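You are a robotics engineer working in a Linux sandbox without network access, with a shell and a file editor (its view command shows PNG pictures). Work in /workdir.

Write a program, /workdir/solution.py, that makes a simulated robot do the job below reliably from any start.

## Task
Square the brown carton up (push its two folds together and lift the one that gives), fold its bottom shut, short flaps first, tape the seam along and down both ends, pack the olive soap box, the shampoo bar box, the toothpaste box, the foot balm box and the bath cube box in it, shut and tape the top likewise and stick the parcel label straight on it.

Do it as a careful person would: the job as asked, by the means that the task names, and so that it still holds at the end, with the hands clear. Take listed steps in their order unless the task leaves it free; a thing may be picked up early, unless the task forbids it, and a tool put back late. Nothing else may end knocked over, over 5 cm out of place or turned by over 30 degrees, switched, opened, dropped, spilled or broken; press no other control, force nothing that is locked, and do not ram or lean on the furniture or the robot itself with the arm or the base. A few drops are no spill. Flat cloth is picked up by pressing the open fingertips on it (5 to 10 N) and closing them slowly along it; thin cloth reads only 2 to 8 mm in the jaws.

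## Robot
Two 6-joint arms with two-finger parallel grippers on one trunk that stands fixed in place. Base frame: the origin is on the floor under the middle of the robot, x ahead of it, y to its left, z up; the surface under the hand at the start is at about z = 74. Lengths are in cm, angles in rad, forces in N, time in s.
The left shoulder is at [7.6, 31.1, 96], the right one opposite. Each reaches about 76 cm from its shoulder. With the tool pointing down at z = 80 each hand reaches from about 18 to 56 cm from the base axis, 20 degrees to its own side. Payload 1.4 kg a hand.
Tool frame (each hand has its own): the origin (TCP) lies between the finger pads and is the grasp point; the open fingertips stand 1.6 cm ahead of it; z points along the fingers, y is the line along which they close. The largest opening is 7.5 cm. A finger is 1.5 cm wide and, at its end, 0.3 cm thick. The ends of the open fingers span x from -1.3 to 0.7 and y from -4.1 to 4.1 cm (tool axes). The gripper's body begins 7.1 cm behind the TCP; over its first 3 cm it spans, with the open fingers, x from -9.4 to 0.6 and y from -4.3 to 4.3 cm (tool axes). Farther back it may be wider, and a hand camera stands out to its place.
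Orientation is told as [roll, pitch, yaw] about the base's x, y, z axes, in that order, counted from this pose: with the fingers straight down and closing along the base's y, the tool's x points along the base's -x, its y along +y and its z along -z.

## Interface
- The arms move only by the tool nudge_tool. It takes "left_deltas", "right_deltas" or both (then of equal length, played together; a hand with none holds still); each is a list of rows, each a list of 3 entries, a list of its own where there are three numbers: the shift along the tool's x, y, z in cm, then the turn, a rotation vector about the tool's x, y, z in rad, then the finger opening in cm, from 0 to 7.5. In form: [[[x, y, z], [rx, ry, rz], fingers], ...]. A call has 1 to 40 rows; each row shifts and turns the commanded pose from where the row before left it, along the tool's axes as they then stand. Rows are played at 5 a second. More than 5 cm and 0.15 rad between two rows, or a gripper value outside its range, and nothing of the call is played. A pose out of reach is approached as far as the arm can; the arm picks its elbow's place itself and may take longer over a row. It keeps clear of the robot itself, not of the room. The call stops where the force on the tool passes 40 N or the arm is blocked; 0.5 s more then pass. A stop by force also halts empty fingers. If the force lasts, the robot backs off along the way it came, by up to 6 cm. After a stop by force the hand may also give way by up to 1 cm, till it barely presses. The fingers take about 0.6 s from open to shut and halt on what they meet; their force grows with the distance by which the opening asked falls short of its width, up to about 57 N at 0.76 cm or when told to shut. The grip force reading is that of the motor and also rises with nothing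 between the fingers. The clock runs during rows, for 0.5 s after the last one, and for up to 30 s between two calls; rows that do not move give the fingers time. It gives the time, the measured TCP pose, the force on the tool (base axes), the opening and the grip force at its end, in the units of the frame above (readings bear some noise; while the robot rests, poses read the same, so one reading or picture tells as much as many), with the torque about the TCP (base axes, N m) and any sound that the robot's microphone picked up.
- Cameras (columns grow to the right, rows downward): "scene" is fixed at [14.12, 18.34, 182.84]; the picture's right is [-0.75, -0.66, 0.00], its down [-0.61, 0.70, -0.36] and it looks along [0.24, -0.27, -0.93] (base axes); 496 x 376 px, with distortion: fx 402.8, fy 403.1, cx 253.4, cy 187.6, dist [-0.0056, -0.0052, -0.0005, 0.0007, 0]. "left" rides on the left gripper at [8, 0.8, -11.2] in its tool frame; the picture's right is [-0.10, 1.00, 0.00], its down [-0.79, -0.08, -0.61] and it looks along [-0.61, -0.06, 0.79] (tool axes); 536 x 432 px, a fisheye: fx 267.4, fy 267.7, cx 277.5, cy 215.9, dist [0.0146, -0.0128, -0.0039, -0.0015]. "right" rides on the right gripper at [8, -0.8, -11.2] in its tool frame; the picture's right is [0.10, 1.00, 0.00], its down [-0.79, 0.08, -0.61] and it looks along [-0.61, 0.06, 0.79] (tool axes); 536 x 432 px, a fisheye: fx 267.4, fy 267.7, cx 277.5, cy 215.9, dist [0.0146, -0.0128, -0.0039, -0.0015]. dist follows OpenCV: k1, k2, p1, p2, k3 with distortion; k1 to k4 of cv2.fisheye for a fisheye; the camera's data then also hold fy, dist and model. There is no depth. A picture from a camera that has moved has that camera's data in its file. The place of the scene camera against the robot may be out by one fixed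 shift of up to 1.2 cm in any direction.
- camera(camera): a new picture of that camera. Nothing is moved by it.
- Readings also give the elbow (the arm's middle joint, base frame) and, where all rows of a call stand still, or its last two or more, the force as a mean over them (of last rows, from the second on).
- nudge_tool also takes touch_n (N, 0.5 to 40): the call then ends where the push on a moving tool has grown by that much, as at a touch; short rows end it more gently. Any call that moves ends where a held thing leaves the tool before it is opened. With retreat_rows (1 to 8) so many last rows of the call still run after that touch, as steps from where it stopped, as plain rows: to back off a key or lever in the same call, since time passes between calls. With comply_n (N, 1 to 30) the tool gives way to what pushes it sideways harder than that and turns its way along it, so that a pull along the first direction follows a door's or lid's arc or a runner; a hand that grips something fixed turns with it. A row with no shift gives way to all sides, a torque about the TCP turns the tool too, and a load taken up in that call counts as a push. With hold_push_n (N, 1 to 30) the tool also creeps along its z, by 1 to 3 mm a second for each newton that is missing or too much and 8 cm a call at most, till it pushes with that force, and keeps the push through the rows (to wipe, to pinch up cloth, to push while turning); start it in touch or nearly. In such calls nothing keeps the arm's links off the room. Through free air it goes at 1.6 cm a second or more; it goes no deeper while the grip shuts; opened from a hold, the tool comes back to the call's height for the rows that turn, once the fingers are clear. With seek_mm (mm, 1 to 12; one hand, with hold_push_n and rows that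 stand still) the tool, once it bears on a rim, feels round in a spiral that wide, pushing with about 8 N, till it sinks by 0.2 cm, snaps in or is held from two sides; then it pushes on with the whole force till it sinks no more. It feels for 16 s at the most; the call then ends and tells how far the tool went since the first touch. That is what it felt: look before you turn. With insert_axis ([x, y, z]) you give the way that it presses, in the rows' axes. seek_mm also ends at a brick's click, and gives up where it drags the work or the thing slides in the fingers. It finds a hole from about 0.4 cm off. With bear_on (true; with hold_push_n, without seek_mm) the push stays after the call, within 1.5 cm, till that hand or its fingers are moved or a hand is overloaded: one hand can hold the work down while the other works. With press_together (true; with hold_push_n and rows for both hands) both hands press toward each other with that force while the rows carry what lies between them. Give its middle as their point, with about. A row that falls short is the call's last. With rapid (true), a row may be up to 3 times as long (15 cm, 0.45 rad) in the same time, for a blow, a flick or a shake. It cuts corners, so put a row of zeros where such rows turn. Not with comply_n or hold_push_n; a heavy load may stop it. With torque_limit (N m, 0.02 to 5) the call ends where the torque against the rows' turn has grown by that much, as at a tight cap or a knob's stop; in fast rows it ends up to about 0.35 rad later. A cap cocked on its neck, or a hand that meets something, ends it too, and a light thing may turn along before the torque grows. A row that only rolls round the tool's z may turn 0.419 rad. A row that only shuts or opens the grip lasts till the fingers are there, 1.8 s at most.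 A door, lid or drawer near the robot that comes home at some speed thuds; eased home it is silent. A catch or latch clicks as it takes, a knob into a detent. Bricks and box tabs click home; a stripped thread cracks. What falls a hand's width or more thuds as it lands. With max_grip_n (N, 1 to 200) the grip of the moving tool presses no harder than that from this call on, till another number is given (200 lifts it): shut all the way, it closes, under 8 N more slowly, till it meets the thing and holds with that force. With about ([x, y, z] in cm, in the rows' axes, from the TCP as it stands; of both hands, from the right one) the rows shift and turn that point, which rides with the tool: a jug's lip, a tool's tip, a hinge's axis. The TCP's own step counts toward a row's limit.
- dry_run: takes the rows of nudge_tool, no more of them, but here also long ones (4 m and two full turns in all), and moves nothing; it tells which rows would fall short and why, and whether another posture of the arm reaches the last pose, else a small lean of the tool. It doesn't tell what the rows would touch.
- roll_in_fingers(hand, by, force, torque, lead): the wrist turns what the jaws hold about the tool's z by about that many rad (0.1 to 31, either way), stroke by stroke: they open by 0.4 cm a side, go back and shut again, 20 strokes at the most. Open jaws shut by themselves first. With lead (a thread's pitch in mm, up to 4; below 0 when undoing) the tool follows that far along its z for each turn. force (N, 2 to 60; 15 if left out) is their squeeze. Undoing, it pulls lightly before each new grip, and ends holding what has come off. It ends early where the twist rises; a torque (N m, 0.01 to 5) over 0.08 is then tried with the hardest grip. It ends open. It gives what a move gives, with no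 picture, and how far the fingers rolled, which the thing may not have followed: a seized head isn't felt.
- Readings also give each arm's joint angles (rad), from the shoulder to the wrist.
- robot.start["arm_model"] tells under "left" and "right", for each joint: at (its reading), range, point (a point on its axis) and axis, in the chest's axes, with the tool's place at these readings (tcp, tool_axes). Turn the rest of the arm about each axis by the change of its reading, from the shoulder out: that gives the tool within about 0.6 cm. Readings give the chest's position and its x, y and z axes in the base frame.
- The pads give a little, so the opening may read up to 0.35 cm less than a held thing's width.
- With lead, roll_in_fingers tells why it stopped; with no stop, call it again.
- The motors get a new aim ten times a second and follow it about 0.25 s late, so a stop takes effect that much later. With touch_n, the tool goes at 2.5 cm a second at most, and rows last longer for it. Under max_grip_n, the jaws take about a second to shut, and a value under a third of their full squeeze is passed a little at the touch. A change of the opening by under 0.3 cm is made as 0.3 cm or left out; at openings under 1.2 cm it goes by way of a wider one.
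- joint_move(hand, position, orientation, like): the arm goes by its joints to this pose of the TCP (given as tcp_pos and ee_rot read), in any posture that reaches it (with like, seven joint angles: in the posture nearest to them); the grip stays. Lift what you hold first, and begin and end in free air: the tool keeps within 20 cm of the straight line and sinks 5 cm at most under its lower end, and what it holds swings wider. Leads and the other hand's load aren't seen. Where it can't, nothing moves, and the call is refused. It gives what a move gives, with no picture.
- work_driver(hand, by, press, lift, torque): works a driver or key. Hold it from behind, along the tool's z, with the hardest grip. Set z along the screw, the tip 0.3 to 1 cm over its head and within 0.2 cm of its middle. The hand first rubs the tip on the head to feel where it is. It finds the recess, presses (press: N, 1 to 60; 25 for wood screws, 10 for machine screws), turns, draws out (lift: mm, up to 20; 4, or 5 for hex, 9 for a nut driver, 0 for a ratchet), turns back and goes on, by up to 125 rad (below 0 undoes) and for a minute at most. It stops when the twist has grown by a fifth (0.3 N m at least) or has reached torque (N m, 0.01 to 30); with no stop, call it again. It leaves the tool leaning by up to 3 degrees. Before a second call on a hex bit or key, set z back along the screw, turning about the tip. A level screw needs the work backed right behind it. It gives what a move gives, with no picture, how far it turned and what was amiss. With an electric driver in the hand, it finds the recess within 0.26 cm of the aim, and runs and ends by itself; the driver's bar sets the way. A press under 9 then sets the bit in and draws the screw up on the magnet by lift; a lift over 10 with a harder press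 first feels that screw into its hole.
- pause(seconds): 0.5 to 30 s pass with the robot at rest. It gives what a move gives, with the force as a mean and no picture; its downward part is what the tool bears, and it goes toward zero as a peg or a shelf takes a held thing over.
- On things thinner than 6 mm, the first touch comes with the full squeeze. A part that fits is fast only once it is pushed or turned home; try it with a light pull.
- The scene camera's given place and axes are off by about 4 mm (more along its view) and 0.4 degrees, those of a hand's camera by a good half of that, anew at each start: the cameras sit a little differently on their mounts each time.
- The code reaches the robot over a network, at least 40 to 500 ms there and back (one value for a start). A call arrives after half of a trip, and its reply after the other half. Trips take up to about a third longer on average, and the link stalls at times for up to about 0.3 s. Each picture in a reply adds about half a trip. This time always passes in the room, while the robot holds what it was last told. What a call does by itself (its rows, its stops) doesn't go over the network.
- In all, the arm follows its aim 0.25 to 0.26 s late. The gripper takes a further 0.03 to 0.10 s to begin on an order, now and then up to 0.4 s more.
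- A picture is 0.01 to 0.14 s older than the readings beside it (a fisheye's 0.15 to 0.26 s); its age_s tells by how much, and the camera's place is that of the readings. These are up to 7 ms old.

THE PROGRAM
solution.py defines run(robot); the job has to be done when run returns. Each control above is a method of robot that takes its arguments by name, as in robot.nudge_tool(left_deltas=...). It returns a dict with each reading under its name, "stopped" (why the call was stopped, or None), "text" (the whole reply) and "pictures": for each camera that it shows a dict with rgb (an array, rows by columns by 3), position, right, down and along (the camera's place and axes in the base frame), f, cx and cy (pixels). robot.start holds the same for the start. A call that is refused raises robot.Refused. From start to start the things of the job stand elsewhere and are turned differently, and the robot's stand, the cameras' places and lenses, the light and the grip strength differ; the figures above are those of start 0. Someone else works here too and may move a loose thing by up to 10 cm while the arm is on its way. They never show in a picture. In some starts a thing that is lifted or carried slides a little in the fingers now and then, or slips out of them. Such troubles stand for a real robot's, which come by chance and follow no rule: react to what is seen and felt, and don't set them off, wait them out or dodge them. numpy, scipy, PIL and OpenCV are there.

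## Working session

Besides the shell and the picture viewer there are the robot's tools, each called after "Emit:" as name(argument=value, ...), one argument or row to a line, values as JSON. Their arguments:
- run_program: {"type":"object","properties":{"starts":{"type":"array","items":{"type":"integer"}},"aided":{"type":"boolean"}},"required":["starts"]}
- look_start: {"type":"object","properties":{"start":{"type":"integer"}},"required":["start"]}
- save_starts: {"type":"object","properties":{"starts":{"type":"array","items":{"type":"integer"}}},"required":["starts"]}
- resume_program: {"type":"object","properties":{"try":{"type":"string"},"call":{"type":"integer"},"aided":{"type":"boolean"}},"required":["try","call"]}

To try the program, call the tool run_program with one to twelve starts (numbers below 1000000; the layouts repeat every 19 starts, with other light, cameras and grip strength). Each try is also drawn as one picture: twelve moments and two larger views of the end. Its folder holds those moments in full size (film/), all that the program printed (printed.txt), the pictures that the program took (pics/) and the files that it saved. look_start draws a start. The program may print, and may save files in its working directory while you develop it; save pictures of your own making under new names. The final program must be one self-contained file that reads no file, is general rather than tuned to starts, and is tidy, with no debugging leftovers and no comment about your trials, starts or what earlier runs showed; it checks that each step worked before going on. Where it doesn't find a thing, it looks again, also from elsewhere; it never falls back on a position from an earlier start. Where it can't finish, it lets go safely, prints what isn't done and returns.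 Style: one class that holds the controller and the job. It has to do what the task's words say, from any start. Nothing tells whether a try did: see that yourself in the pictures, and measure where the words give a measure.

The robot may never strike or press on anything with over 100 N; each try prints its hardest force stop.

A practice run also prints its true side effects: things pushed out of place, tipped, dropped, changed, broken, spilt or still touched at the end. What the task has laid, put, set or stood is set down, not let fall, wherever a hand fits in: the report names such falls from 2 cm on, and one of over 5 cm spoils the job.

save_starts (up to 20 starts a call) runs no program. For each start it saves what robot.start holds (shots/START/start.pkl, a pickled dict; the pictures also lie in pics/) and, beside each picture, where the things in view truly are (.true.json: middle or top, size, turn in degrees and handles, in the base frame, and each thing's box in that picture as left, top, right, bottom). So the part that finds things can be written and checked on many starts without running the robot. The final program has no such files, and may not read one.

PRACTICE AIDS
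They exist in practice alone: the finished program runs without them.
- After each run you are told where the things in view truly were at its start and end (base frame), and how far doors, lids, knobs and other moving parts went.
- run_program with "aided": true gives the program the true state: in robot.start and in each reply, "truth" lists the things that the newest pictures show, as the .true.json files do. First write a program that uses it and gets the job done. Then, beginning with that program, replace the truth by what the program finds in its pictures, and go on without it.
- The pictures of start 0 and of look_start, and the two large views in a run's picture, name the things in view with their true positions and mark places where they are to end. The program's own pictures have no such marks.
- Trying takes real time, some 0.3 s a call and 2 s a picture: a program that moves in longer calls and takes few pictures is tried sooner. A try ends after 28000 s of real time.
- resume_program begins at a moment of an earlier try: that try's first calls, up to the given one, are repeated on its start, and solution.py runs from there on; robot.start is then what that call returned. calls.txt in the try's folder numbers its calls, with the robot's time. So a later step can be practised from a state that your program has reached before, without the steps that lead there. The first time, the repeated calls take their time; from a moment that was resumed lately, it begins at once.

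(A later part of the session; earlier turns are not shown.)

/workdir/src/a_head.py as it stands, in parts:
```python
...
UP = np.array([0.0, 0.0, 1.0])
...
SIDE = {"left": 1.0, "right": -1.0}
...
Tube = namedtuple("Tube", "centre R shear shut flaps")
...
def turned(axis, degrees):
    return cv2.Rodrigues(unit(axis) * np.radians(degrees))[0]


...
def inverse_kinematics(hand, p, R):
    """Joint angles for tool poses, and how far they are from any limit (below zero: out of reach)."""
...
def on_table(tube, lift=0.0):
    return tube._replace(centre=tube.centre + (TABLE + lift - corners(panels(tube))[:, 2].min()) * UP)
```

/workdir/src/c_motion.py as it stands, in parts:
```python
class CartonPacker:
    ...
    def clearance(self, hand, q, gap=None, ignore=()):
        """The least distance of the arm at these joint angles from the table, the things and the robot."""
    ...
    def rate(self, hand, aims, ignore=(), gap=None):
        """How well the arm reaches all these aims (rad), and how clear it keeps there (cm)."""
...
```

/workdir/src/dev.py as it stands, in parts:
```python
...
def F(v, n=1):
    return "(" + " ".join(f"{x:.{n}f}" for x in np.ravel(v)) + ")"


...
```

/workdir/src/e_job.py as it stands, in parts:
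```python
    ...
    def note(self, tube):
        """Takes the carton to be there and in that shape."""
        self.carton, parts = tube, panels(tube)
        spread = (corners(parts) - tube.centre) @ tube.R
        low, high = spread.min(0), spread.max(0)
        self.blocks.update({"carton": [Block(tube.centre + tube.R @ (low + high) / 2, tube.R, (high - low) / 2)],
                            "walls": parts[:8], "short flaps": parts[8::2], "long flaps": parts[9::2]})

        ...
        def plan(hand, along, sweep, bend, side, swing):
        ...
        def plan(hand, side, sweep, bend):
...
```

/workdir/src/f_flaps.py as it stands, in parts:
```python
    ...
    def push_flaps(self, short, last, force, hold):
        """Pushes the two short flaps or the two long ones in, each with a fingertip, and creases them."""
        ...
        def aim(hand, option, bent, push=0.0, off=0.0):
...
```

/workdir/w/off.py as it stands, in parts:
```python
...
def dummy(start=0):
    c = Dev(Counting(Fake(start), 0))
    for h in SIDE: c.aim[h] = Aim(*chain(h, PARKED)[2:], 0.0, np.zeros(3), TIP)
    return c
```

```bash
cd /workdir; cat src/e_job.py src/f_flaps.py
```

```text
    # ---------------------------------------------------------------- squaring and turning the carton

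    def start_job(self):
        self.carton = None

    def note(self, tube):
        """Takes the carton to be there and in that shape."""
        self.carton, parts = tube, panels(tube)
        spread = (corners(parts) - tube.centre) @ tube.R
        low, high = spread.min(0), spread.max(0)
        self.blocks.update({"carton": [Block(tube.centre + tube.R @ (low + high) / 2, tube.R, (high - low) / 2)],
                            "walls": parts[:8], "short flaps": parts[8::2], "long flaps": parts[9::2]})

    def square_up(self):
        """Pushes the two folds together, lifts the right one and bends the walls up."""
        flat = self.carton
        u = flat.R[:, 0]
        v = np.cross(UP, u)
        fold = {hand: np.array([*(flat.centre - 19.5 * side * u)[:2], TABLE]) for hand, side in SIDE.items()}

        def prop(out, z=0.0, push=None, lean=30):
            return fingertip(fold["left"] - out * u + z * UP, leaning(u, lean, -v), 0.0, push)

        def lifter(out, z, push=None, lean=18):
            return fingertip(fold["right"] + out * u + z * UP, leaning(-u, lean, -v), 0.0, push)

        def arc(angle, press, drive=3.0, radius=16.1):
            spoke = turned(v, -angle) @ u
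            return lifter(radius * spoke @ u - 16.1, 0.3 + radius * spoke[2], drive * np.cross(spoke, v) - press * spoke)

        def bend(*steps):
            aims = [arc(*step) for step in steps]
            self.move(left=[prop(0, 0, max(-aim.push @ u, 2) * u - 1.5 * UP, np.interp(step[0], [55, 85], [30, 39]))
                            for step, aim in zip(steps, aims)], right=aims, step=1.5)

        def span():
            return np.linalg.norm(self.point("left") - self.point("right"))

        self.travel(left=prop(2.5, 4), right=lifter(2.5, 4))
        for height, lean, force in ((0.72, 18, 24), (0.3, -12, 27), (0.85, 18, 27), (0.55, 18, 30), (0.0, -12, 30)):
            self.move(left=[prop(2.3, 0.5), prop(2.3, 0, -2 * UP)],
                      right=[lifter(2.3, 0.5, None, lean), lifter(2.3, 0, -2 * UP, lean)], step=1.5)
            z = self.point("right")[2] - TABLE + height
            asked = z + 0.5
            for _ in range(3 if height else 0):
                self.move(right=lifter(2.3, asked, None, lean))
                error = self.point("right")[2] - TABLE - z
                if abs(error) < 0.08:
                    break
                asked -= error
            self.move(left=[prop(0, 0, -1.5 * UP), prop(0, 0, 6 * u - 1.5 * UP)],
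                      right=[lifter(0, z, None, lean), lifter(0, z, -6 * u, lean)], step=0.8)
            apart = span()
            for hand in SIDE:
                fold[hand] += (self.point(hand) - fold[hand]) @ u * u
            self.move(left=[prop(0, 0, f * u - 1.5 * UP) for f in (12, force)],
                      right=[lifter(-0.2, z + h, -f * unit(39 * u + h * UP), lean) for f, h in ((12, 2), (force, 3.5))],
                      step=1.5, rest=2)
            self.dbg("pop")  #dbg
            bend((25, 16, 1.5), (40, 10, 2.5))
            print("   span", F([apart, span()]))  #dbg
            if span() < apart - 1.2:
                break
            self.move(left=[prop(0, 0, 8 * u), prop(0, 0, 4 * u), prop(2, 1)],
                      right=[lifter(-0.3, 4, -8 * u), lifter(0, 0.6, -4 * u), lifter(2, 1.5)], step=1.5)
        else:
            raise Trouble("the carton does not open")
        bend((55, 8), (70, 8), (82, 8), (94, 8))
        self.wait(5)
        self.dbg("up")  #dbg
        bend((80, 4, 1.5), (65, 2, 0.5), (50, 0, 0), (40, 0, 0, 17.5))
        self.move(left=[prop(2, 0.5), prop(5, 6)], right=self.shifted("right", 4 * u + 3 * UP))
        centre = (fold["left"] + fold["right"]) / 2 + WIDE * (np.cos(np.radians(50)) - 1) * u
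        self.note(on_table(flat._replace(centre=centre, shear=50.0)))

    def stand_up(self, place, yaw):
        """Takes the lying carton by the upper flap that is next to be shut, and stands it with that flap on top."""
        start = self.carton
        upper = 1 if start.R[2, 1] > 0 else 3
        crease, out = side_of(start, upper)
        axis = start.R[:, 2]
        hinge = np.cross(axis, UP)

        def carried(t, bend, lift, swing):
            R = turned(UP, t * swing) @ turned(hinge, bend + (90 - bend) * t) @ start.R
            return on_table(start._replace(centre=(1 - t) * start.centre + t * np.array([*place[:2], 0.0]), R=R), lift)

        ways = {}

        def plan(hand, along, sweep, bend, side, swing):
            spot = crease + along * hinge + 5.7 * axis
            R = frame(turned(out, sweep) @ -axis, side * hinge)
            if (bend, swing) not in ways:
                ways[bend, swing] = [carried(t, bend, 1.6, swing) for t in np.linspace(0, 1, 7)]
                ways[bend, swing].append(carried(1, bend, -0.2, swing))
            first = Aim(spot, turned(hinge, bend) @ R, 4.5)
            aims = [Aim(tube.centre + tube.R @ start.R.T @ (spot - start.centre), tube.R @ start.R.T @ R, 0.0)
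                    for tube in ways[bend, swing]]
            return [first._replace(p=spot - 6 * first.R[:, 2]), first, *aims, Aim(aims[-1].p + 4 * UP, aims[-1].R, 3.0)]

        swing = wrapped(yaw - bearing(start.R[:, 0]), 180)
        options = choices(graded((-7, -3.5, 0, 3.5, 7), (start.centre - crease) @ hinge, 15),
                          graded(range(-45, 46, 15), 0, 150), graded((10, 20, 30), 10, 40), graded((1, -1)),
                          graded((swing, swing - np.copysign(180, swing)), 0, 200))
        hand, option = self.choose(SIDE, plan, options, "stand the carton up", ignore=CARTON)
        aims = plan(hand, *option)
        self.travel(**{hand: aims[0]})
        self.move(**{hand: aims[1]}, step=2.0)
        self.fingers(hand, 0.0, max_grip_n=30)
        self.dbg("gripped", hand)  #dbg
        self.move(**{hand: aims[2:-2]}, step=2.5, turn=0.09)
        self.dbg("turned", hand)  #dbg
        self.move(**{hand: aims[-2]}, step=0.8)
        self.dbg("down", hand)  #dbg
        self.fingers(hand, 3.0)
        self.move(**{hand: aims[-1]}, step=2.0)
        self.note(carried(1, 0, 0, option[-1]))

    def ends(self, tube, first=0):
        """Which of two facing sides of the carton each hand is to work on."""
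        leftmost = max((first, first + 2), key=lambda k: side_of(tube, k)[0][1])
        return {"left": leftmost, "right": (leftmost + 2) % 4}

    def shear_square(self, place, yaw):
        """Takes the standing carton by its two short flaps, bends it past square and sets it square there."""
        start = self.carton
        sides = self.ends(start)
        swing = wrapped(yaw - bearing(start.R[:, 0]), 180)
        most = 138 if start.shear < 90 else 65
        goal = np.array([*place[:2], start.centre[2]])

        def stage(t, shear):
            return start._replace(centre=(1 - t) * start.centre + t * goal, shear=shear,
                                  R=turned(UP, t * swing - 0.35 * (shear - 90) * (t == 1)) @ start.R)

        stages = [start, stage(0.5, (start.shear + 90) / 2), stage(1, 90), stage(1, (90 + most) / 2), stage(1, most)]

        def plan(hand, side, sweep, bend):
            def grasp(tube, gap, back=0.0):
                crease, (out, along, up) = side_of(tube, sides[hand])[0], flap_of(tube, sides[hand], -bend).R.T
                R = turned(along, 1.4 * back * (bend > 0)) @ turned(out, sweep) @ frame(-up, side * along)
                return Aim(crease + 5.8 * up + (bend * 0.1 * (gap > 0)) * -out + back * UP, R, gap)

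            return [grasp(start, 4.0, 4.8), grasp(start, 4.0), *(grasp(stages[k], 0.0) for k in (1, 2, 3, 4, 3, 2)),
                    grasp(stages[2], 3.2), grasp(stages[2], 3.2, 4.8)]

        options = choices(graded((1, -1)), graded(range(-50, 51, 10), 0, 60), graded((0, 5, 10, 15), 0, 20))
        chosen = self.choose_pair(plan, options, "square the carton", CARTON)
        aims = {hand: plan(hand, *chosen[hand]) for hand in SIDE}

        def both(part):
            return {hand: aims[hand][part] for hand in SIDE}

        self.travel(**both(0))
        self.move(**both(1), step=2.0)
        self.move(**{hand: self.aim[hand]._replace(gap=0.0) for hand in SIDE}, rest=4, max_grip_n=45)
        self.dbg("gripped", *SIDE)  #dbg
        self.move(**both(slice(2, 6)), step=2.0, turn=0.08)
        self.dbg("most", *SIDE)  #dbg
        self.wait(10)
        self.dbg("held")  #dbg
        self.move(**both(slice(6, 8)), step=2.0, turn=0.08)
        self.dbg("back", *SIDE)  #dbg
        self.move(**both(8), rest=2)
        self.move(**both(9), step=2.0)
        self.note(stages[2])

    # ---------------------------------------------------------------- shutting and taping

    def push_flaps(self, short, last, force, hold):
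        """Pushes the two short flaps or the two long ones in, each with a fingertip, and creases them."""
        tube = self.carton
        sides = self.ends(tube, 0 if short else 1)
        group = "short flaps" if short else "long flaps"

        def aim(hand, option, bent, push=0.0, off=0.0):
            spin, lean, sweep, final = option
            crease, out = side_of(tube, sides[hand])
            flap = flap_of(tube, sides[hand], bent).R
            t = np.interp(bent, [40, 125], [0, 1]) * final
            R = tilted(spin, (1 - t) * lean, (1 - t) * sweep, -out)
            radius = 6.3 if short else np.interp(bent, [0, 70], [6.3, 5.4])
            return fingertip(crease + radius * flap[:, 2] + (0.5 + off) * flap[:, 0], R, 0.0, -push * flap[:, 0])

        def plan(hand, *option):
            return [aim(hand, option, 0, 0, 3.0), aim(hand, option, 0, 0, 1.0),
                    *(aim(hand, option, bent, force, 1.0) for bent in keys[2:-1]), aim(hand, option, last, force, 0.3)]

        keys = (0, 0, 30, 60, 90, 120, last) if short else (0, 0, 30, 60, last)
        options = choices(graded(range(0, 360, 45)), graded((-10, 0, 10, 20, 30, 40), 20 if short else 30, 50),
                          graded(range(-45, 46, 15), 0, 60), graded((0, 0.6, 1) if short else (0,), 1, 5))
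        moving = [[flap_of(tube, k, bent) for bent in keys] for k in sides.values()]
        self.blocks[group] = [Block(np.array([[b.centre] for b in way]), np.array([b.R for b in way]), way[0].half)
                              for way in moving]
        try:
            chosen = self.choose_pair(plan, options, "fold the flaps", ("carton",), need=0.2, enough=1.6)
        finally:
            self.note(tube)

        def both(*steps):
            return {hand: [aim(hand, chosen[hand], *step) for step in steps] for hand in SIDE}

        self.travel(**both((0, 0, 3.0)))
        self.move(**both((0,), (10, 0.5 * force), *((bent, force) for bent in np.linspace(22, last, 9))), step=1.3)
        self.dbg("pushed", *SIDE)  #dbg
        self.wait(hold)
        self.dbg("held")  #dbg
        self.move(**both(*((bent,) for bent in np.linspace(last - 12, last - 60, 4)), (last - 60, 0, 2)), step=2.0)
        rest = 0.62 * last - 4
        self.note(tube._replace(flaps=(rest, 0, rest, 0) if short else (90, rest, 90, rest)))

    def seam(self):
        """The middle of the shut carton's top, the way along the seam toward the left, and the way across it."""
        d = self.carton.R[:, 0] * np.sign(self.carton.R[1, 0])
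        return self.carton.centre + (HINGE[1] + CARD / 2) * UP, d, np.cross(d, UP)

    def hold_seam(self):
        """Presses both long flaps down with the left hand's two fingers."""
        top, d, _ = self.seam()

        def plan(hand, slant):
            return [fingertip(top + 7.5 * d + z * UP, leaning(-d, slant, d), gap, -push * UP, np.array([0.4, 0.0, 1.6]))
                    for z, gap, push in ((9, 7.5, 0), (4.5, 7.5, 0), (2.8, 6.6, 8), (0.1, 5.6, 16))]

        option = self.choose(["left"], plan, choices(graded(range(0, 51, 10), 30, 40)), "hold the flaps down",
                             ignore=CARTON)[1]
        aims = plan("left", *option)
        self.travel(left=aims[0], ignore=("carton",))
        self.move(left=aims[1:], step=1.2, rest=2)
        self.note(self.carton._replace(flaps=(90, 90, 90, 90)))

    def gun_aim(self, centre, R, gap=0.0, push=None):
        hold = frame(turned([0, 1, 0], -18) @ -UP, AHEAD)
        return Aim(centre + R @ GUN_GRIP, R @ hold, gap, push, hold.T @ (GUN_ROLLER - GUN_GRIP))

    def swung_gun(self, by, gap, z=0.0):
        """The aim at the gun's handle when the gun is turned on the spot from where it lay."""
        gun, turn = self.gun_home, turned(UP, by)
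        pivot = gun.centre + 4 * gun.R[:, 0]
        return self.gun_aim(pivot + turn @ (gun.centre - pivot) + z * UP, turn @ gun.R, gap)

    def take_gun(self):
        self.gun_home = self.blocks["gun"][0]

        def plan(hand, by):
            first = self.swung_gun(0, 7.5)._replace(R=self.swung_gun(by, 0).R)
            return [first._replace(p=first.p + 8 * UP), first, self.swung_gun(by, 7.5), self.swung_gun(by, 7.5, 8)]

        by, = self.choose(["right"], plan, choices(graded(range(0, 46, 2), 0, 15)), "take the tape gun",
                          ignore=("gun", "table"))[1]
        aims = plan("right", by)
        self.travel(right=aims[0])
        self.move(right=aims[1], step=2.0)
        self.move(right=[self.swung_gun(by, 7.5 - 0.07 * (40 - min(by, 40))), self.swung_gun(by, 3.2)],
                  step=1.0, rest=1, max_grip_n=200)
        self.fingers("right", 0.0)
        self.dbg("gun", "right")  #dbg
        hold = self.gun_aim(np.zeros(3), np.eye(3))
        balls = [(x, -1.66, 0, 1.8) for x in (-14, -11.5, -9)] + [(14.15, -4.8, z, 1.2) for z in (-1.7, 0, 1.7)]
        balls += [(*(np.array([3.7, 1.05, 0]) + 2.6 * heading(a)), 2.8) for a in range(0, 360, 60)]
        balls = np.array(balls + [(10.5, -3.3, z, 1.6) for z in (-1.4, 1.4)])
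        balls[:, :3] = (balls[:, :3] - hold.p) @ hold.R
        self.held["right"] = Load(balls, (np.array([1.0, 0.0, -0.3]) - hold.p) @ hold.R, 4.5)
        self.gun_turn = by
        del self.blocks["gun"]
        self.move(right=self.swung_gun(by, 0.0, 8), step=2.0)

    def return_gun(self):
        by = self.gun_turn
        self.travel(right=self.swung_gun(by, 0.0, 7))
        self.move(right=[self.swung_gun(by, 0.0, 1.5)], step=2.0)
        self.move(right=self.swung_gun(by, 0.0)._replace(push=-5.5 * UP), step=0.5)
        self.held["right"] = None
        self.move(right=self.swung_gun(by, 0.0))
        self.fingers("right", 7.5)
        if by > 8:
            back = self.swung_gun(0, 7.5)._replace(R=self.aim["right"].R)
            self.move(right=back._replace(p=back.p + 2.3 * self.gun_home.R[:, 1]), step=1.2)
            self.move(right=back)
        self.move(right=self.shifted("right", 8 * UP))
        self.blocks["gun"] = [self.gun_home]

    def roller(self, along, height, lean, forward=0.0, down=0.0):
        """The aim that has the gun's roller there at the seam, its handle leaning forward, with that push."""
        top, d, across = self.seam()
        R = turned(d, 3.5) @ turned(across, -lean) @ np.column_stack([-UP, -d, -across])
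        return self.gun_aim(top + along * d + height * UP - R @ GUN_ROLLER, R, 0.0, forward * d - down * UP)

    def tape(self):
        """Lays one strip up the right end, along the seam and down the left end, and pulls it off there."""
        top, d, across = self.seam()
        end, leg = LONG + CARD + 1.2, -5.6

        def roll(*steps, step=1.5):
            self.move(right=[self.roller(*s) for s in steps], step=step, turn=0.08)
            self.dbg_roller(steps[-1])  #dbg

        def plan(hand, along, spin, lean, sweep):
            R = tilted(spin, lean, sweep, -across)
            return [fingertip(top + along * d + 6.3 * across + z * UP, R, 0.0, -push * UP)
                    for z, push in ((3, 0), (0, 16))]

        later = self.joints_at("right", [self.roller(*s) for s in ((-2, 1.2, 12), (4, 1.2, 20), (10, 1.2, 42),
                                                                  (end, leg, 50), (end + 6, leg, 35))])
        options = choices(graded((-3, 0, 3), 0, 20), graded(range(0, 360, 45)), graded(range(0, 46, 15), 30, 100),
                          graded(range(-45, 46, 15), 0, 100))
        found = self.ranked("left", plan, options, (*CARTON, "arm"), count=60)
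        if not found:
            raise Trouble("there is no way to hold the carton for the tape")
        steady = max(found, key=lambda f: f[0] + min(2.5, self.arms_apart(
            "right", later, self.joints_at("left", f[2])[1], None, 0.0).min()))[2]
        print("   steady", [(f[:2], self.arms_apart("right", later, self.joints_at("left", f[2])[1], None, 0.0).min()) for f in found if f[2] is steady])  #dbg

        self.travel(right=self.roller(-end - 3.5, leg, -5))
        self.hold_seam()
        self.dbg("hold", "left")  #dbg
        roll((-end, leg, -5), (-end, leg, -5, 5.5))
        roll((-end, -3, -5, 5.5, -1), (-end, -0.8, -3, 4, -1))
        roll((-end + 0.3, 0.7, 3, 2.5, 2), (-end + 1.5, 1.2, 10, 1, 8))
        roll((-8, 1.2, 12, 1, 10), (-3.5, 1.2, 12, 1, 12))
        self.move(left=self.shifted("left", 3 * UP + 1 * d))
        self.travel(left=steady[0]._replace(gap=0.0))
        self.move(left=steady[1], step=1.2)
        self.dbg("steady", "left")  #dbg
        roll((4, 1.2, 25, 0.5, 10), (8.5, 1.2, 40, 0, 9), step=2.0)
        roll((10.5, 1.2, 47, -0.5, 7))
        roll((12, 1.1, 50, -2, 4), (end - 0.2, 0.3, 50, -4, 2))
        roll((end, -1.5, 50, -5, 1))
        roll((end, leg, 50, -5, 1))
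        roll((end, leg, 50), (end + 1.5, leg, 40))
        for out in (3, 5, 7, 9, 11):
            roll((end + out, leg + 0.3 * out, 30))
            if "snap" in self.last["text"]:
                break
        self.move(left=steady[0])
```

```bash
cd /workdir; cat src/dev.py w/e33.py w/dry.py build.py w/s8.py w/off.py
```

```text
# ---------------------------------------------------------------- development only
import base64, pickle, traceback, zlib


def F(v, n=1):
    return "(" + " ".join(f"{x:.{n}f}" for x in np.ravel(v)) + ")"


class Counting:
    def __init__(self, robot, n):
        self.robot, self.n, self.start, self.Refused = robot, n, robot.start, robot.Refused
        self.truth = robot.start.get("truth")

    def __getattr__(self, name):
        def call(**k):
            r = getattr(self.robot, name)(**k)
            self.n += 1
            self.truth = r.get("truth")
            return r
        return call


class Dev(CartonPacker):
    T = None
    fake = None

    def say(self, hand, label="", at=TIP):
        p, R = self.pose(hand)
        a = self.aim[hand]
        print(f"[{self.robot.n}] {label} {hand[0]} at={F(p + R @ at)} e={F(p + R @ at - a.p - a.R @ at)} f={F(self.felt(hand, at))} g={self.opening(hand)} {self.last['stopped'] or ''}")

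    def truth(self, label="", cam=None, quiet=False):
        if cam:
            self.robot.camera(camera=cam)
        if self.robot.truth is None:
            return {}
        T = {t["name"].replace("brown carton ", ""): t for t in self.robot.truth}
        self.T = dict(self.T or {}, **T)
        W = {"".join(w[0] for w in k.split()): t["now"] for k, t in T.items() if "now" in t}
        wall = W.get("lw", W.get("rw", 180 - W.get("bw", 180)))
        s = f"wall={wall:.0f} " + " ".join(f"{k}={a:.0f}" for k, a in sorted(W.items()) if k[-1] == "f" and abs(a) > 0.6)
        c, i = T.get("brown carton"), T.get("inside")
        if not quiet:
            print(f"  T{self.robot.n}", label, s, (c["centre"], c["yaw"], c["tilt"]) if c else "", ("in", i["top"], i["yaw"]) if i and not c else "")
        return T

    def dbg(self, label, *hands):
        self.truth(label)
        if hands:
            print("      ", *[f"{h[0]}: e={F(self.point(h, self.aim[h].at) - self.aim[h].p - self.aim[h].R @ self.aim[h].at)} f={F(self.felt(h, self.aim[h].at))} g={self.opening(h)}" for h in hands], self.last["stopped"] or "")

    def dbg_roller(self, step):
        top, d, n = self.seam()
        at = self.aim["right"].at; p = self.point("right", at) - top; f = self.felt("right", at)
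        self.truth(F(step))
        print("       roller", F([p @ d, p @ n, p[2]]), "f", F([f @ d, f @ n, f[2]]), self.last["stopped"] or "", re.findall("heard.*", self.last["text"]))

    def true_carton(self, E):
        T = self.truth("see", "scene", True)
        if not T:
            return E
        f = T.get("brown carton")
        if f is None:
            f = dict(T["inside"]) if "inside" in T else None
        ref = self.T["brown carton"] if f is None else f
        R = turned(UP, wrapped(ref["yaw"] - bearing(E.R[:, 0]), 180)) @ E.R
        W = {k: t["now"] for k, t in T.items() if "now" in t}
        shear = W.get("left wall", W.get("right wall", 180 - W.get("back wall", 180 - E.shear)))
        if E.shut: shear = 90.0
        tube = E._replace(R=R, shear=shear)
        for name, ks in (("brown carton", (1, 3)), ("back wall", (1, 3)), ("left wall", (0, 2)), ("right wall", (0, 2))):
            if name in T:
                P = panels(tube)
                off = min((np.array(T[name]["centre"]) - P[k].centre for k in ks), key=np.linalg.norm)
                tube = tube._replace(centre=tube.centre + off)
                break
        flaps = list(E.flaps)
        for name, t in T.items():
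            if name.endswith("flap") and (np.array(t["pivot"]) - tube.centre) @ tube.R[:, 2] > 0:
                flaps[int(np.argmin([np.linalg.norm(side_of(tube, k)[0] - t["pivot"]) for k in range(4)]))] = t["now"]
        return on_table(tube._replace(flaps=tuple(flaps)))

    def see_carton(self):
        E = self.carton
        self.note(self.true_carton(E))
        t = self.carton
        print(f"  see carton {F(t.centre)} yaw {bearing(t.R[:, 0]):.0f} shear {t.shear:.0f} flaps {F(t.flaps, 0)} | expected {F(E.centre)} {bearing(E.R[:, 0]):.0f} {E.shear:.0f}")

    def true_start(self):
        self.park()
        T = self.truth("", "scene", True) or self.fake
        true_blocks(self, T)
        f = T["brown carton"]; u = heading(f["yaw"])
        self.note(on_table(Tube(np.array(f["centre"]) + 8 * u, np.column_stack([u, UP, np.cross(u, UP)]), 2.0, False, (0, 0, 0, 0))))

    def mark(self, name):
        state = {k: v for k, v in self.__dict__.items() if k not in ("robot", "last")}
        plain = lambda o: (type(o).__name__, [plain(x) for x in o]) if hasattr(o, "_fields") else ("dict", {k: plain(v) for k, v in o.items()}) if isinstance(o, dict) else (type(o).__name__, [plain(x) for x in o]) if isinstance(o, (list, tuple)) else ("raw", o)
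        with open(f"state_{name}.pkl", "wb") as f:
            pickle.dump((self.robot.n, name, plain(state), {k: v for k, v in self.last.items() if k not in ("pictures", "truth")}), f)
        print(f"== {name} call {self.robot.n} t={self.last['time_s']:.0f}")


def revive(x):
    kind, v = x
    if kind == "raw":
        return v
    if kind == "dict":
        return {k: revive(w) for k, w in v.items()}
    items = [revive(w) for w in v]
    return items if kind == "list" else tuple(items) if kind == "tuple" else globals()[kind](*items)


def make(robot, cls):
    if STATE:
        n, name, state, last = pickle.loads(zlib.decompress(base64.b64decode(STATE)))
        c = cls.__new__(cls)
        c.robot, c.last = Counting(robot, n), last
        c.__dict__.update(revive(state))
        return c, name
    return cls(Counting(robot, 0)), None


def true_blocks(c, T):
    for name, t in T.items():
        if "box" in name:
            c.blocks[name] = [Block(np.array(t["centre"]), turned(UP, t["yaw"]), np.array(t["size"]) / 2)]
        if "gun" in name:
            c.blocks["gun"] = [Block(np.array(t["centre"]), turned(UP, t["yaw"]), np.array(t["size"]) / 2)]
        if "label" in name and "feeder" not in c.blocks:
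            R = turned(UP, t["yaw"])
            c.blocks["feeder"] = [Block(np.array(t["centre"][:2] + [77.8]) + 2.6 * R[:, 1], R, np.array([6, 7, 3.8]))]

PLACE, YAW = np.array([41.0, -7.0]), -31
def run(robot):
    c, stage = make(robot, Dev)
    steps = ["lying", "stood", "square", "shorts", "longs", "gun", "taped", "back"]
    todo = steps[steps.index(stage) + 1 if stage else 0:]
    for step in todo:
        if step == "lying":
            c.true_start()
            for k in list(c.blocks):
                if "box" in k and k != "foot balm box": pass
            c.square_up(); c.see_carton()
        if step == "stood":
            c.stand_up(PLACE, YAW + 12); c.see_carton()
        if step == "square":
            c.shear_square(PLACE, YAW); c.see_carton()
        if step == "shorts":
            c.push_flaps(True, 150, 4.0, 10); c.see_carton()
        if step == "longs":
            c.push_flaps(False, 88, 9.0, 3); c.see_carton()
        if step == "gun":
            c.park("left"); c.take_gun(); c.see_carton()
        if step == "taped":
            c.tape(); c.park("left")
        if step == "back":
            c.return_gun(); c.park(); c.see_carton(); c.look_from(["left"], c.carton.centre + 12 * c.seam()[1], (30, 36), (100, 110, 120, 90), (25, 35, 45)); c.truth("", "left")
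        c.mark(step)
"""runs solution.py against a fake robot that follows exactly (reach check). usage: dry.py"""
import sys, pickle, numpy as np
from scipy.spatial.transform import Rotation
g = {}; exec(open('/workdir/solution.py').read(), g)
import json, glob
N = int(sys.argv[1]) if len(sys.argv) > 1 else 17
FAKE = {t["name"].replace("brown carton ", ""): t for f in glob.glob(f'/workdir/shots/{N}/pics/*.true.json') for t in (lambda d: d if isinstance(d, list) else d.get('things', d.get('truth')))(json.load(open(f)))}
FAKE.setdefault("blue tape gun", dict(centre=[47.6, -48.2, 76.9], yaw=0, size=[30.7, 12.5, 5.8]))
class R:
    Refused = RuntimeError
    def __init__(s):
        s.start = pickle.load(open(f'/workdir/shots/{N}/start.pkl', 'rb')); s.n = 0; s.t = 0
    def reply(s):
        c = s.c; d = dict(c.last, stopped=None, text="", truth=None)
        for h in ("left", "right"):
            p, Rm = c.command(h, c.aim[h]._replace(push=None)) if False else (c.aim[h].p, c.aim[h].R)
            d[h + "_tcp_pos"] = p; d[h + "_ee_rot"] = Rotation.from_matrix(Rm @ g["TOOL_DOWN"].T).as_euler("xyz"); d[h + "_finger_gap"] = c.aim[h].gap
        return d
    def nudge_tool(s, **k):
        s.n += 1; s.t += 0.5 + 0.2 * len(k.get("left_deltas") or k.get("right_deltas")); return s.reply()
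    def camera(s, **k): return s.reply()
    def pause(s, **k): return s.reply()
r = R(); make = g["make"]
def mk(robot, cls):
    c, st = make(robot, cls); r.c = c; c.fake = FAKE; c.mark = lambda n: print("==", n); return c, st
g["make"] = mk
g["run"](r); print("calls", r.n, "time", round(r.t))
"""usage: build.py extra.py [state.pkl]   (dev build)  |  build.py final"""
import sys, glob, base64, zlib, pickle
parts = sorted(glob.glob('/workdir/src/[a-y]_*.py'))
s = "".join(open(p).read() for p in parts)
if sys.argv[1] == 'final':
    s += open('/workdir/src/z_run.py').read()
    s = ''.join(l for l in s.splitlines(True) if '#dbg' not in l)
else:
    st = ''
    if len(sys.argv) > 2:
        raw = open(sys.argv[2], 'rb').read()
        st = base64.b64encode(zlib.compress(raw)).decode()
        print('resume at call', pickle.loads(raw)[:2])
    s += open('/workdir/src/dev.py').read() + f"\nSTATE = '{st}'\n" + open(sys.argv[1]).read()
compile(s, 'solution.py', 'exec')
open('/workdir/solution.py', 'w').write(s)
from off import *
c=dummy(); c.blocks={"robot":c.blocks["robot"]}
orig=c.choose_pair
def spy(plan,options,what,ignore=(),**k):
    for h in SIDE:
        for cost,o in options:
            aims=plan(h,*o); q,m=inverse_kinematics(h,np.array([a.p for a in aims]),np.array([a.R for a in aims]))
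            if m.min()>-0.35: print(h,o,F(m,2),F(q[:,5],1),F(c.rate(h,aims,(*ignore,"arm")),2))
    raise SystemExit
c.choose_pair=spy
c.note(on_table(Tube(np.array([41,-7,0.]),turned(UP,-19),50,False,(0,0,0,0))))
c.shear_square(np.array([41,-7.]),-31)
"""offline harness: from off import *; c=dummy()"""
import glob, pickle, sys
exec("".join(open(p).read() for p in sorted(glob.glob('/workdir/src/[a-y]_*.py'))) + open('/workdir/src/dev.py').read())
class Fake:
    Refused = RuntimeError
    def __init__(s, start=0): s.start = pickle.load(open(f'/workdir/shots/{start}/start.pkl','rb'))
def dummy(start=0):
    c = Dev(Counting(Fake(start), 0))
    for h in SIDE: c.aim[h] = Aim(*chain(h, PARKED)[2:], 0.0, np.zeros(3), TIP)
    return c
```

```bash
cd /workdir; cat > w/s9.py <<'EOF'
from off import *
c=dummy(); c.blocks={"robot":c.blocks["robot"]}
def spy(plan,options,what,ignore=(),**k):
    for h in SIDE:
        res=[]
        for cost,o in options:
            aims=plan(h,*o); q,m=inverse_kinematics(h,np.array([a.p for a in aims]),np.array([a.R for a in aims]))
            if m.min()>0.03:
                cl=c.clearance(h,q,0.0,(*ignore,"arm"))
                res.append((cl.min(),o,m,cl,c.rate(h,aims,(*ignore,"arm"))))
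        res.sort(key=lambda r:-r[0])
        print(h,len(res))
        for r in res[:8]: print(h,r[1],F(r[2],2),F(r[3],1),F(r[4],2))
    raise SystemExit
c.choose_pair=spy
c.note(on_table(Tube(np.array([41,-7,0.]),turned(UP,-31),90,False,(0,0,0,0))))
c.push_flaps(True,150,4.0,10)
EOF
cd w; time python3 s9.py
```

```text
left 410
left (90, 0, -30, 0) (0.26 0.23 0.16 0.16 0.23 0.37 0.55) (2.3 0.4 0.9 1.0 1.1 1.0 0.2) (0.16 0.22)
left (180, 40, 0, 1) (0.83 0.84 0.85 0.73 0.41 0.04 0.23) (2.8 0.8 1.2 1.4 1.2 1.0 0.0) (-0.00 0.01)
left (180, 40, -15, 1) (0.88 0.88 0.88 0.83 0.47 0.05 0.23) (2.8 0.8 1.1 1.4 1.2 1.0 0.0) (0.01 0.01)
left (180, 30, -30, 1) (0.82 0.82 0.81 0.73 0.40 0.04 0.23) (2.3 0.5 1.0 1.2 1.2 1.0 0.0) (-0.00 0.01)
left (180, 40, -30, 1) (0.83 0.85 0.84 0.85 0.53 0.07 0.23) (2.8 0.8 1.1 1.3 1.2 1.0 0.0) (0.03 0.01)
left (180, 30, -45, 1) (0.69 0.68 0.68 0.75 0.45 0.05 0.23) (2.1 0.3 0.9 0.1 0.5 1.0 0.0) (0.01 0.01)
left (90, 10, -30, 0) (0.52 0.50 0.46 0.48 0.57 0.69 0.78) (2.8 0.9 1.0 1.0 1.0 0.9 -0.0) (0.46 -0.04)
left (135, 20, -30, 0.6) (0.72 0.71 0.68 0.59 0.49 0.44 0.59) (2.4 0.4 1.0 1.2 1.1 0.6 -0.1) (0.38 -0.06)
right 96
right (90, 0, -30, 0) (0.21 0.34 0.47 0.60 0.74 0.84 0.83) (2.3 0.4 0.9 1.0 1.1 1.0 0.2) (0.21 0.22)
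right (90, -10, -30, 0) (0.50 0.61 0.67 0.77 0.87 0.87 0.87) (1.7 -0.0 0.9 0.9 1.0 1.0 0.2) (0.50 -0.03)
right (135, 20, -45, 0.6) (0.19 0.29 0.37 0.49 0.55 0.53 0.57) (2.3 0.4 1.0 1.1 0.2 0.4 -0.1) (0.19 -0.07)
right (135, 10, -30, 0.6) (0.14 0.23 0.34 0.41 0.44 0.45 0.50) (1.8 0.1 0.9 1.3 1.2 -0.1 -0.0) (0.14 -0.11)
right (135, 10, -45, 0.6) (0.45 0.48 0.55 0.62 0.68 0.61 0.65) (1.7 0.1 0.9 1.0 0.2 0.6 -0.1) (0.45 -0.14)
right (135, 0, -30, 0) (0.45 0.49 0.56 0.68 0.74 0.74 0.69) (1.3 -0.2 0.8 1.2 0.0 -0.0 -0.0) (0.45 -0.19)
right (135, 0, -45, 0.6) (0.59 0.62 0.68 0.72 0.74 0.68 0.70) (1.2 -0.2 0.7 0.8 0.2 0.3 -0.2) (0.59 -0.19)
right (135, 10, -30, 0) (0.14 0.23 0.34 0.48 0.63 0.64 0.59) (1.8 0.1 0.9 1.2 0.0 -0.2 -0.2) (0.14 -0.19)
real	0m5.625s
user	0m5.615s
sys	0m0.096s
```

```bash
cd /workdir; python3 - <<'EOF'
import re
p='src/f_flaps.py'; s=open(p).read()
s=s.replace("""            return [aim(hand, option, 0, 0, 3.0), aim(hand, option, 0, 0, 1.0),
                    *(aim(hand, option, bent, force, 1.0) for bent in keys[2:-1]), aim(hand, option, last, force, 0.3)]""",
"""            return [aim(hand, option, 0, 0, 3.0), aim(hand, option, 0, 0, 1.0),
                    *(aim(hand, option, bent, force, 1.0) for bent in keys[2:])]""")
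s=s.replace("need=0.2, enough=1.6)","need=0.2, enough=1.6, count=30)")
open(p,'w').write(s)
EOF
cd w; python3 s9.py; cd ..; python3 build.py w/e33.py && time python3 w/dry.py
```

```text
left 410
left (180, 40, 0, 1) (0.83 0.84 0.85 0.73 0.41 0.04 0.18) (2.8 0.8 1.2 1.4 1.2 1.0 0.7) (-0.00 0.71)
left (180, 40, -15, 1) (0.88 0.88 0.88 0.83 0.47 0.05 0.18) (2.8 0.8 1.1 1.4 1.2 1.0 0.7) (0.01 0.71)
left (180, 40, -30, 1) (0.83 0.85 0.84 0.85 0.53 0.07 0.18) (2.8 0.8 1.1 1.3 1.2 1.0 0.7) (0.03 0.71)
left (135, 30, -30, 0.6) (0.84 0.84 0.83 0.84 0.69 0.57 0.68) (2.7 0.7 1.1 1.2 1.1 0.9 0.6) (0.51 0.61)
left (225, 30, 30, 0.6) (0.40 0.42 0.43 0.40 0.37 0.37 0.50) (2.7 0.7 1.1 1.2 1.1 0.9 0.6) (0.32 0.61)
left (135, 40, -30, 0.6) (0.85 0.87 0.86 0.86 0.87 0.70 0.79) (2.9 0.9 1.2 1.2 1.0 0.8 0.6) (0.63 0.58)
left (225, 40, 30, 0.6) (0.60 0.61 0.62 0.68 0.57 0.51 0.61) (2.9 0.9 1.2 1.2 1.0 0.8 0.6) (0.45 0.58)
left (180, 40, 0, 0.6) (0.83 0.84 0.85 0.83 0.69 0.57 0.67) (2.8 0.8 1.2 1.4 1.1 0.8 0.6) (0.51 0.57)
right 96
right (90, 0, -30, 0) (0.21 0.34 0.47 0.60 0.74 0.84 0.83) (2.3 0.4 0.9 1.0 1.1 1.0 0.6) (0.21 0.41)
right (0, -10, -15, 0) (0.05 0.17 0.30 0.43 0.57 0.69 0.77) (2.1 0.2 0.6 0.9 1.2 0.4 0.1) (0.05 0.15)
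right (135, 20, -45, 0.6) (0.19 0.29 0.37 0.49 0.55 0.53 0.57) (2.3 0.4 1.0 1.1 0.2 0.4 0.1) (0.19 0.11)
right (135, 10, -45, 0.6) (0.45 0.48 0.55 0.62 0.68 0.61 0.65) (1.7 0.1 0.9 1.0 0.2 0.6 0.1) (0.45 0.07)
right (45, 0, -30, 0) (0.11 0.24 0.44 0.58 0.72 0.83 0.82) (2.3 0.4 0.7 0.9 0.0 -0.0 -0.0) (0.11 -0.02)
right (90, -10, -30, 0) (0.50 0.61 0.67 0.77 0.87 0.87 0.87) (1.7 -0.0 0.9 0.9 1.0 1.0 0.3) (0.50 -0.03)
right (135, 10, -30, 0.6) (0.14 0.23 0.34 0.41 0.44 0.45 0.50) (1.8 0.1 0.9 1.3 1.2 -0.1 0.4) (0.14 -0.11)
right (0, -10, -15, 0.6) (0.05 0.17 0.30 0.35 0.38 0.39 0.44) (2.1 0.2 0.6 0.9 1.3 1.1 -0.2) (0.05 -0.18)
   span (39.0 36.8)
  see carton (44.0 -12.1 80.5) yaw -90 shear 50 flaps (0 0 0 0) | expected (44.0 -12.1 80.5) -90 50
== lying
   choose stand the carton up [(np.float64(-1.54), 'left', (3.5, -45, 30, 1, 71.0)), (np.float64(-1.92), 'right', (7, -15, 30, -1, 71.0))]
       l: e=(0.0 0.0 0.0) f=(0.0 -0.0 0.0) g=0.0 
       l: e=(0.0 0.0 0.0) f=(-0.0 0.0 0.0) g=0.0 
       l: e=(0.0 0.0 0.0) f=(-0.0 0.0 0.0) g=0.0 
  see carton (41.0 -7.0 87.1) yaw -19 shear 50 flaps (0 0 0 0) | expected (41.0 -7.0 87.1) -19 50
== stood
   pair square the carton -1.43 {'left': (-1, 0, 10), 'right': (-1, 40, 0)} ['(0.22 5.14)', '(0.21 5.23)']
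       l: e=(0.0 0.0 0.0) f=(-0.0 0.0 0.0) g=0.0 r: e=(0.0 0.0 0.0) f=(0.0 0.0 -0.0) g=0.0 
       l: e=(0.0 0.0 0.0) f=(-0.0 0.0 0.0) g=0.0 r: e=(0.0 0.0 0.0) f=(0.0 0.0 -0.0) g=0.0 
       l: e=(0.0 0.0 0.0) f=(-0.0 0.0 0.0) g=0.0 r: e=(0.0 0.0 0.0) f=(0.0 0.0 -0.0) g=0.0 
  see carton (41.0 -7.0 87.1) yaw -31 shear 90 flaps (0 0 0 0) | expected (41.0 -7.0 87.1) -31 90
== square
   pair fold the flaps -3.52 {'left': (180, 30, 0, 0), 'right': (90, 0, -30, 0)} ['(0.67 0.47)', '(0.21 0.41)']
       l: e=(-0.0 -0.0 -0.0) f=(-3.0 1.8 -2.0) g=0.0 r: e=(0.0 0.0 -0.0) f=(3.0 -1.8 -2.0) g=0.0 
  see carton (41.0 -7.0 87.1) yaw -31 shear 90 flaps (89 0 89 0) | expected (41.0 -7.0 87.1) -31 90
== shorts
   pair fold the flaps -1.47 {'left': (270, 30, 30, 0), 'right': (90, 30, 0, 0)} ['(0.43 0.95)', '(0.58 1.10)']
       l: e=(-0.0 0.0 -0.0) f=(-0.2 -0.3 -9.0) g=0.0 r: e=(-0.0 -0.0 -0.0) f=(0.2 0.3 -9.0) g=0.0 
  see carton (41.0 -7.0 87.1) yaw -31 shear 90 flaps (90 51 90 51) | expected (41.0 -7.0 87.1) -31 90
== longs
   choose take the tape gun [(-2.4, 'right', (36,))]
       r: e=(-0.0 -0.0 0.0) f=(0.0 0.0 -0.0) g=0.0 
  see carton (41.0 -7.0 87.1) yaw -31 shear 90 flaps (90 51 90 51) | expected (41.0 -7.0 87.1) -31 90
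== gun
   steady [((-0.44999999999999996, (0, 315, 45, 30)), np.float64(2.247743456022241))]
   choose hold the flaps down [(-0.0, 'left', (30,))]
       l: e=(-0.0 -0.0 0.0) f=(-0.0 0.0 -16.0) g=5.6 
       roller (-13.1 -0.0 -5.6) f (5.5 0.0 -0.0)  []
       roller (-13.0 -0.0 -0.8) f (4.0 0.0 1.0)  []
       roller (-11.5 -0.0 1.2) f (1.0 0.0 -8.0)  []
       roller (-3.5 -0.0 1.2) f (1.0 0.0 -12.0)  []
       l: e=(0.0 0.0 -0.0) f=(0.0 -0.0 -16.0) g=0.0 
       roller (8.5 0.0 1.2) f (0.0 0.0 -9.0)  []
       roller (10.5 -0.0 1.2) f (-0.5 0.0 -7.0)  []
       roller (12.8 -0.0 0.3) f (-4.0 0.0 -2.0)  []
       roller (13.0 -0.0 -1.5) f (-5.0 0.0 -1.0)  []
       roller (13.0 -0.0 -5.6) f (-5.0 0.0 -1.0)  []
       roller (14.6 -0.0 -5.6) f (-0.0 0.0 -0.0)  []
       roller (16.0 -0.0 -4.7) f (0.0 0.0 -0.0)  []
       roller (18.0 -0.0 -4.1) f (-0.0 0.0 -0.0)  []
       roller (20.0 -0.0 -3.5) f (-0.0 0.0 -0.0)  []
       roller (22.0 -0.0 -2.9) f (-0.0 0.0 -0.0)  []
       roller (24.0 -0.0 -2.3) f (-0.0 0.0 -0.0)  []
== taped
  see carton (41.0 -7.0 87.1) yaw -31 shear 90 flaps (90 90 90 90) | expected (41.0 -7.0 87.1) -31 90
   choose look at a thing [(-0.0, 'left', (30, 100, 25, 0))]
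== back
calls 70 time 167
real	0m8.784s
user	0m8.899s
sys	0m0.084s
```

Emit:
run_program(
  starts=[17],
  aided=true,
)

```text
start 17: the program crashed; ended at 137 s after 47 calls; force stops 0; side effects: kit carton front bottom is still touched; picture: runs/056_start17/film.png
truly, at the start (base frame, cm): brown carton middle [44.0, -7.0, 74.2], turned -90.0 degrees; olive soap box middle [37.2, 25.6, 75.5], turned -82.0 degrees; brown carton inside top [39.5, -7.0, 82.3], turned -90.0 degrees; shampoo bar box middle [47.0, 14.9, 75.5], turned 52.0 degrees; toothpaste box middle [51.0, 26.6, 75.5], turned 82.0 degrees; foot balm box middle [61.7, 2.4, 75.8], turned -160.0 degrees; bath cube box middle [64.6, 19.1, 75.6], turned -110.0 degrees; parcel label middle [66.0, -35.0, 81.5], turned -90.0 degrees; brown carton front bottom flap middle [34.9, -7.0, 74.2], turned to 0.0 degrees (shut 90.0, open 0.0); brown carton left bottom flap middle [35.3, -3.5, 74.8], turned to 0.0 degrees (shut 90.0, open 0.0); brown carton back bottom flap middle [34.9, -23.0, 75.1], turned to 0.0 degrees (shut 90.0, open 0.0); brown carton left wall middle [44.0, -3.5, 74.8], turned to 2.0 degrees (shut 90.0, open 0.0); brown carton back wall middle [44.0, -23.0, 75.1], turned to 178.0 degrees (shut 90.0, open 0.0); brown carton front top flap middle [53.1, -7.0, 74.2], turned to 0.0 degrees (shut 90.0, open 0.0); brown carton left top flap middle [52.7, -3.5, 74.8], turned to 0.0 degrees (shut 90.0, open 0.0); brown carton back top flap middle [53.1, -23.0, 75.1], turned to 0.0 degrees (shut 90.0, open 0.0)
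truly, at the end (base frame, cm): brown carton middle [34.2, -7.5, 87.1], turned -74.0 degrees; olive soap box middle [37.2, 25.6, 75.5], turned -82.0 degrees; brown carton inside top [42.0, -5.2, 91.7], turned -74.0 degrees; shampoo bar box middle [47.0, 14.9, 75.5], turned 52.0 degrees; toothpaste box middle [51.0, 26.6, 75.5], turned 82.0 degrees; foot balm box middle [61.7, 2.4, 75.8], turned -160.0 degrees; bath cube box middle [64.6, 19.1, 75.6], turned -110.0 degrees; parcel label middle [66.0, -35.0, 81.5], turned -90.0 degrees; brown carton front bottom flap middle [34.0, -7.6, 96.3], turned to -2.0 degrees (shut 90.0, open 0.0); brown carton right bottom flap middle [44.2, -12.7, 92.6], turned to 80.3 degrees (shut 90.0, open 0.0); brown carton left bottom flap middle [39.9, 2.0, 92.2], turned to 86.3 degrees (shut 90.0, open 0.0); brown carton back bottom flap middle [50.0, -3.0, 96.5], turned to -1.6 degrees (shut 90.0, open 0.0); brown carton back wall middle [50.0, -3.0, 87.4], turned to 90.5 degrees (shut 90.0, open 0.0); brown carton left wall middle [38.8, 5.9, 87.3], turned to 89.5 degrees (shut 90.0, open 0.0); brown carton front top flap middle [34.3, -7.5, 78.0], turned to -0.1 degrees (shut 90.0, open 0.0); brown carton right top flap middle [45.5, -16.4, 78.5], turned to 0.2 degrees (shut 90.0, open 0.0)
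truly, parts that move: brown carton front bottom flap turns from 90 (shut) to 0 (open) degrees: 0 at the start, -9.8 to 4.8 on the way, -2 at the end; brown carton left bottom flap turns from 90 (shut) to 0 (open) degrees: 0 at the start, -13.1 to 144.7 on the way, 86.3 at the end; brown carton back bottom flap turns from 90 (shut) to 0 (open) degrees: 0 at the start, -10.6 to 0 on the way, -1.6 at the end; brown carton left wall turns from 90 (shut) to 0 (open) degrees: 2 at the start, 2 to 133.6 on the way, 89.5 at the end; brown carton back wall turns from 90 (shut) to 0 (open) degrees: 178 at the start, 46.4 to 178 on the way, 90.5 at the end; brown carton front top flap turns from 90 (shut) to 0 (open) degrees: 0 at the start, -0.3 to 2.8 on the way, -0.1 at the end; brown carton left top flap turns from 90 (shut) to 0 (open) degrees: 0 at the start, -1.4 to 0 on the way, -1.3 at the end; brown carton back top flap turns from 90 (shut) to 0 (open) degrees: 0 at the start, -0.3 to 6.2 on the way, 1.2 at the end
 -19 shear 38 flaps (-0 -1 0 0) | expected (41.0 -7.0 87.1) -19 43
== stood call 27 t=62
   pair square the carton -1.43 {'left': (-1, 0, 10), 'right': (-1, 40, 0)} ['(0.22 5.14)', '(0.21 5.23)']
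  T30 gripped wall=36 bbf=-1 lbf=-10 ltf=-1 rbf=2 ([33.4, -11.4, 87.3], -16.0, 91) 
       l: e=(-0.2 0.5 -0.1) f=(0.4 -0.4 -0.1) g=0.26 r: e=(0.1 -0.1 -0.4) f=(-0.9 -0.1 1.2) g=0.26 
  T31 most wall=134 bbf=-1 fbf=-1 lbf=-13 ltf=-1 rbf=3 ([41.3, -15.1, 88.2], -44.0, 91) 
       l: e=(0.2 0.2 0.5) f=(-0.7 -0.4 -1.8) g=0.26 r: e=(0.5 0.1 0.8) f=(-0.6 0.9 -2.0) g=0.28 
  T32 held wall=134 bbf=-1 fbf=-1 lbf=-13 ltf=-1 rbf=3 ([41.3, -15.1, 88.2], -44.0, 91) 
  T33 back wall=90 bbf=-1 fbf=-1 lbf=-12 ltf=-1 rbf=1 ([37.4, -13.4, 87.3], -30.0, 90) 
       l: e=(0.1 0.7 0.2) f=(0.0 -1.1 -0.7) g=0.26 r: e=(-0.1 0.5 -0.1) f=(-0.3 -1.9 0.6) g=0.26 
  see carton (40.7 -5.9 87.1) yaw -30 shear 90 flaps (1 -1 -1 -1) | expected (41.0 -7.0 87.1) -31 90
== square call 36 t=91
   pair fold the flaps -3.58 {'left': (180, 30, 0, 0), 'right': (90, 0, -30, 0)} ['(0.67 0.48)', '(0.20 0.41)']
  T38 pushed wall=87 fbf=5 lbf=145 ltf=-1 rbf=132 ([36.4, -12.7, 87.1], -30.0, 90) 
       l: e=(0.7 -0.1 0.4) f=(-3.3 1.4 -2.7) g=0.0 r: e=(0.3 0.3 2.6) f=(6.2 1.7 -10.8) g=0.0 
  T39 held wall=87 fbf=5 lbf=145 ltf=-1 rbf=134 ([36.4, -12.7, 87.1], -30.0, 90) 
  see carton (40.7 -5.7 87.1) yaw -30 shear 88 flaps (81 -1 87 1) | expected (40.7 -5.9 87.1) -30 90
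== shorts call 41 t=118
   pair fold the flaps -1.47 {'left': (270, 30, 30, 0), 'right': (90, 30, 0, 0)} ['(0.50 0.95)', '(0.59 1.10)']
  T43 pushed wall=92 bbf=-9 btf=6 fbf=-1 lbf=86 ltf=-1 rbf=80 ([33.4, -8.6, 87.1], -66.0, 90) 
       l: e=(-0.2 0.7 -1.8) f=(-0.8 0.1 -5.0) g=0.0 r: e=(1.1 -0.5 2.0) f=(2.2 6.9 -16.7) g=0.0 
  T44 held wall=91 bbf=-9 btf=6 fbf=-1 lbf=86 ltf=-1 rbf=80 ([33.4, -8.6, 87.1], -66.0, 90) 
  see carton (40.2 -5.6 87.1) yaw -67 shear 90 flaps (80 -2 86 -0) | expected (40.7 -5.7 87.1) -30 88
== longs call 46 t=132
Traceback (most recent call last):
  File "solution.py", line 1042, in run
    c.park("left"); c.take_gun(); c.see_carton()
                    ~~~~~~~~~~^^
  File "solution.py", line 793, in take_gun
    self.gun_home = self.blocks["gun"][0]
                    ~~~~~~~~~~~^^^^^^^
KeyError: 'gun'
```

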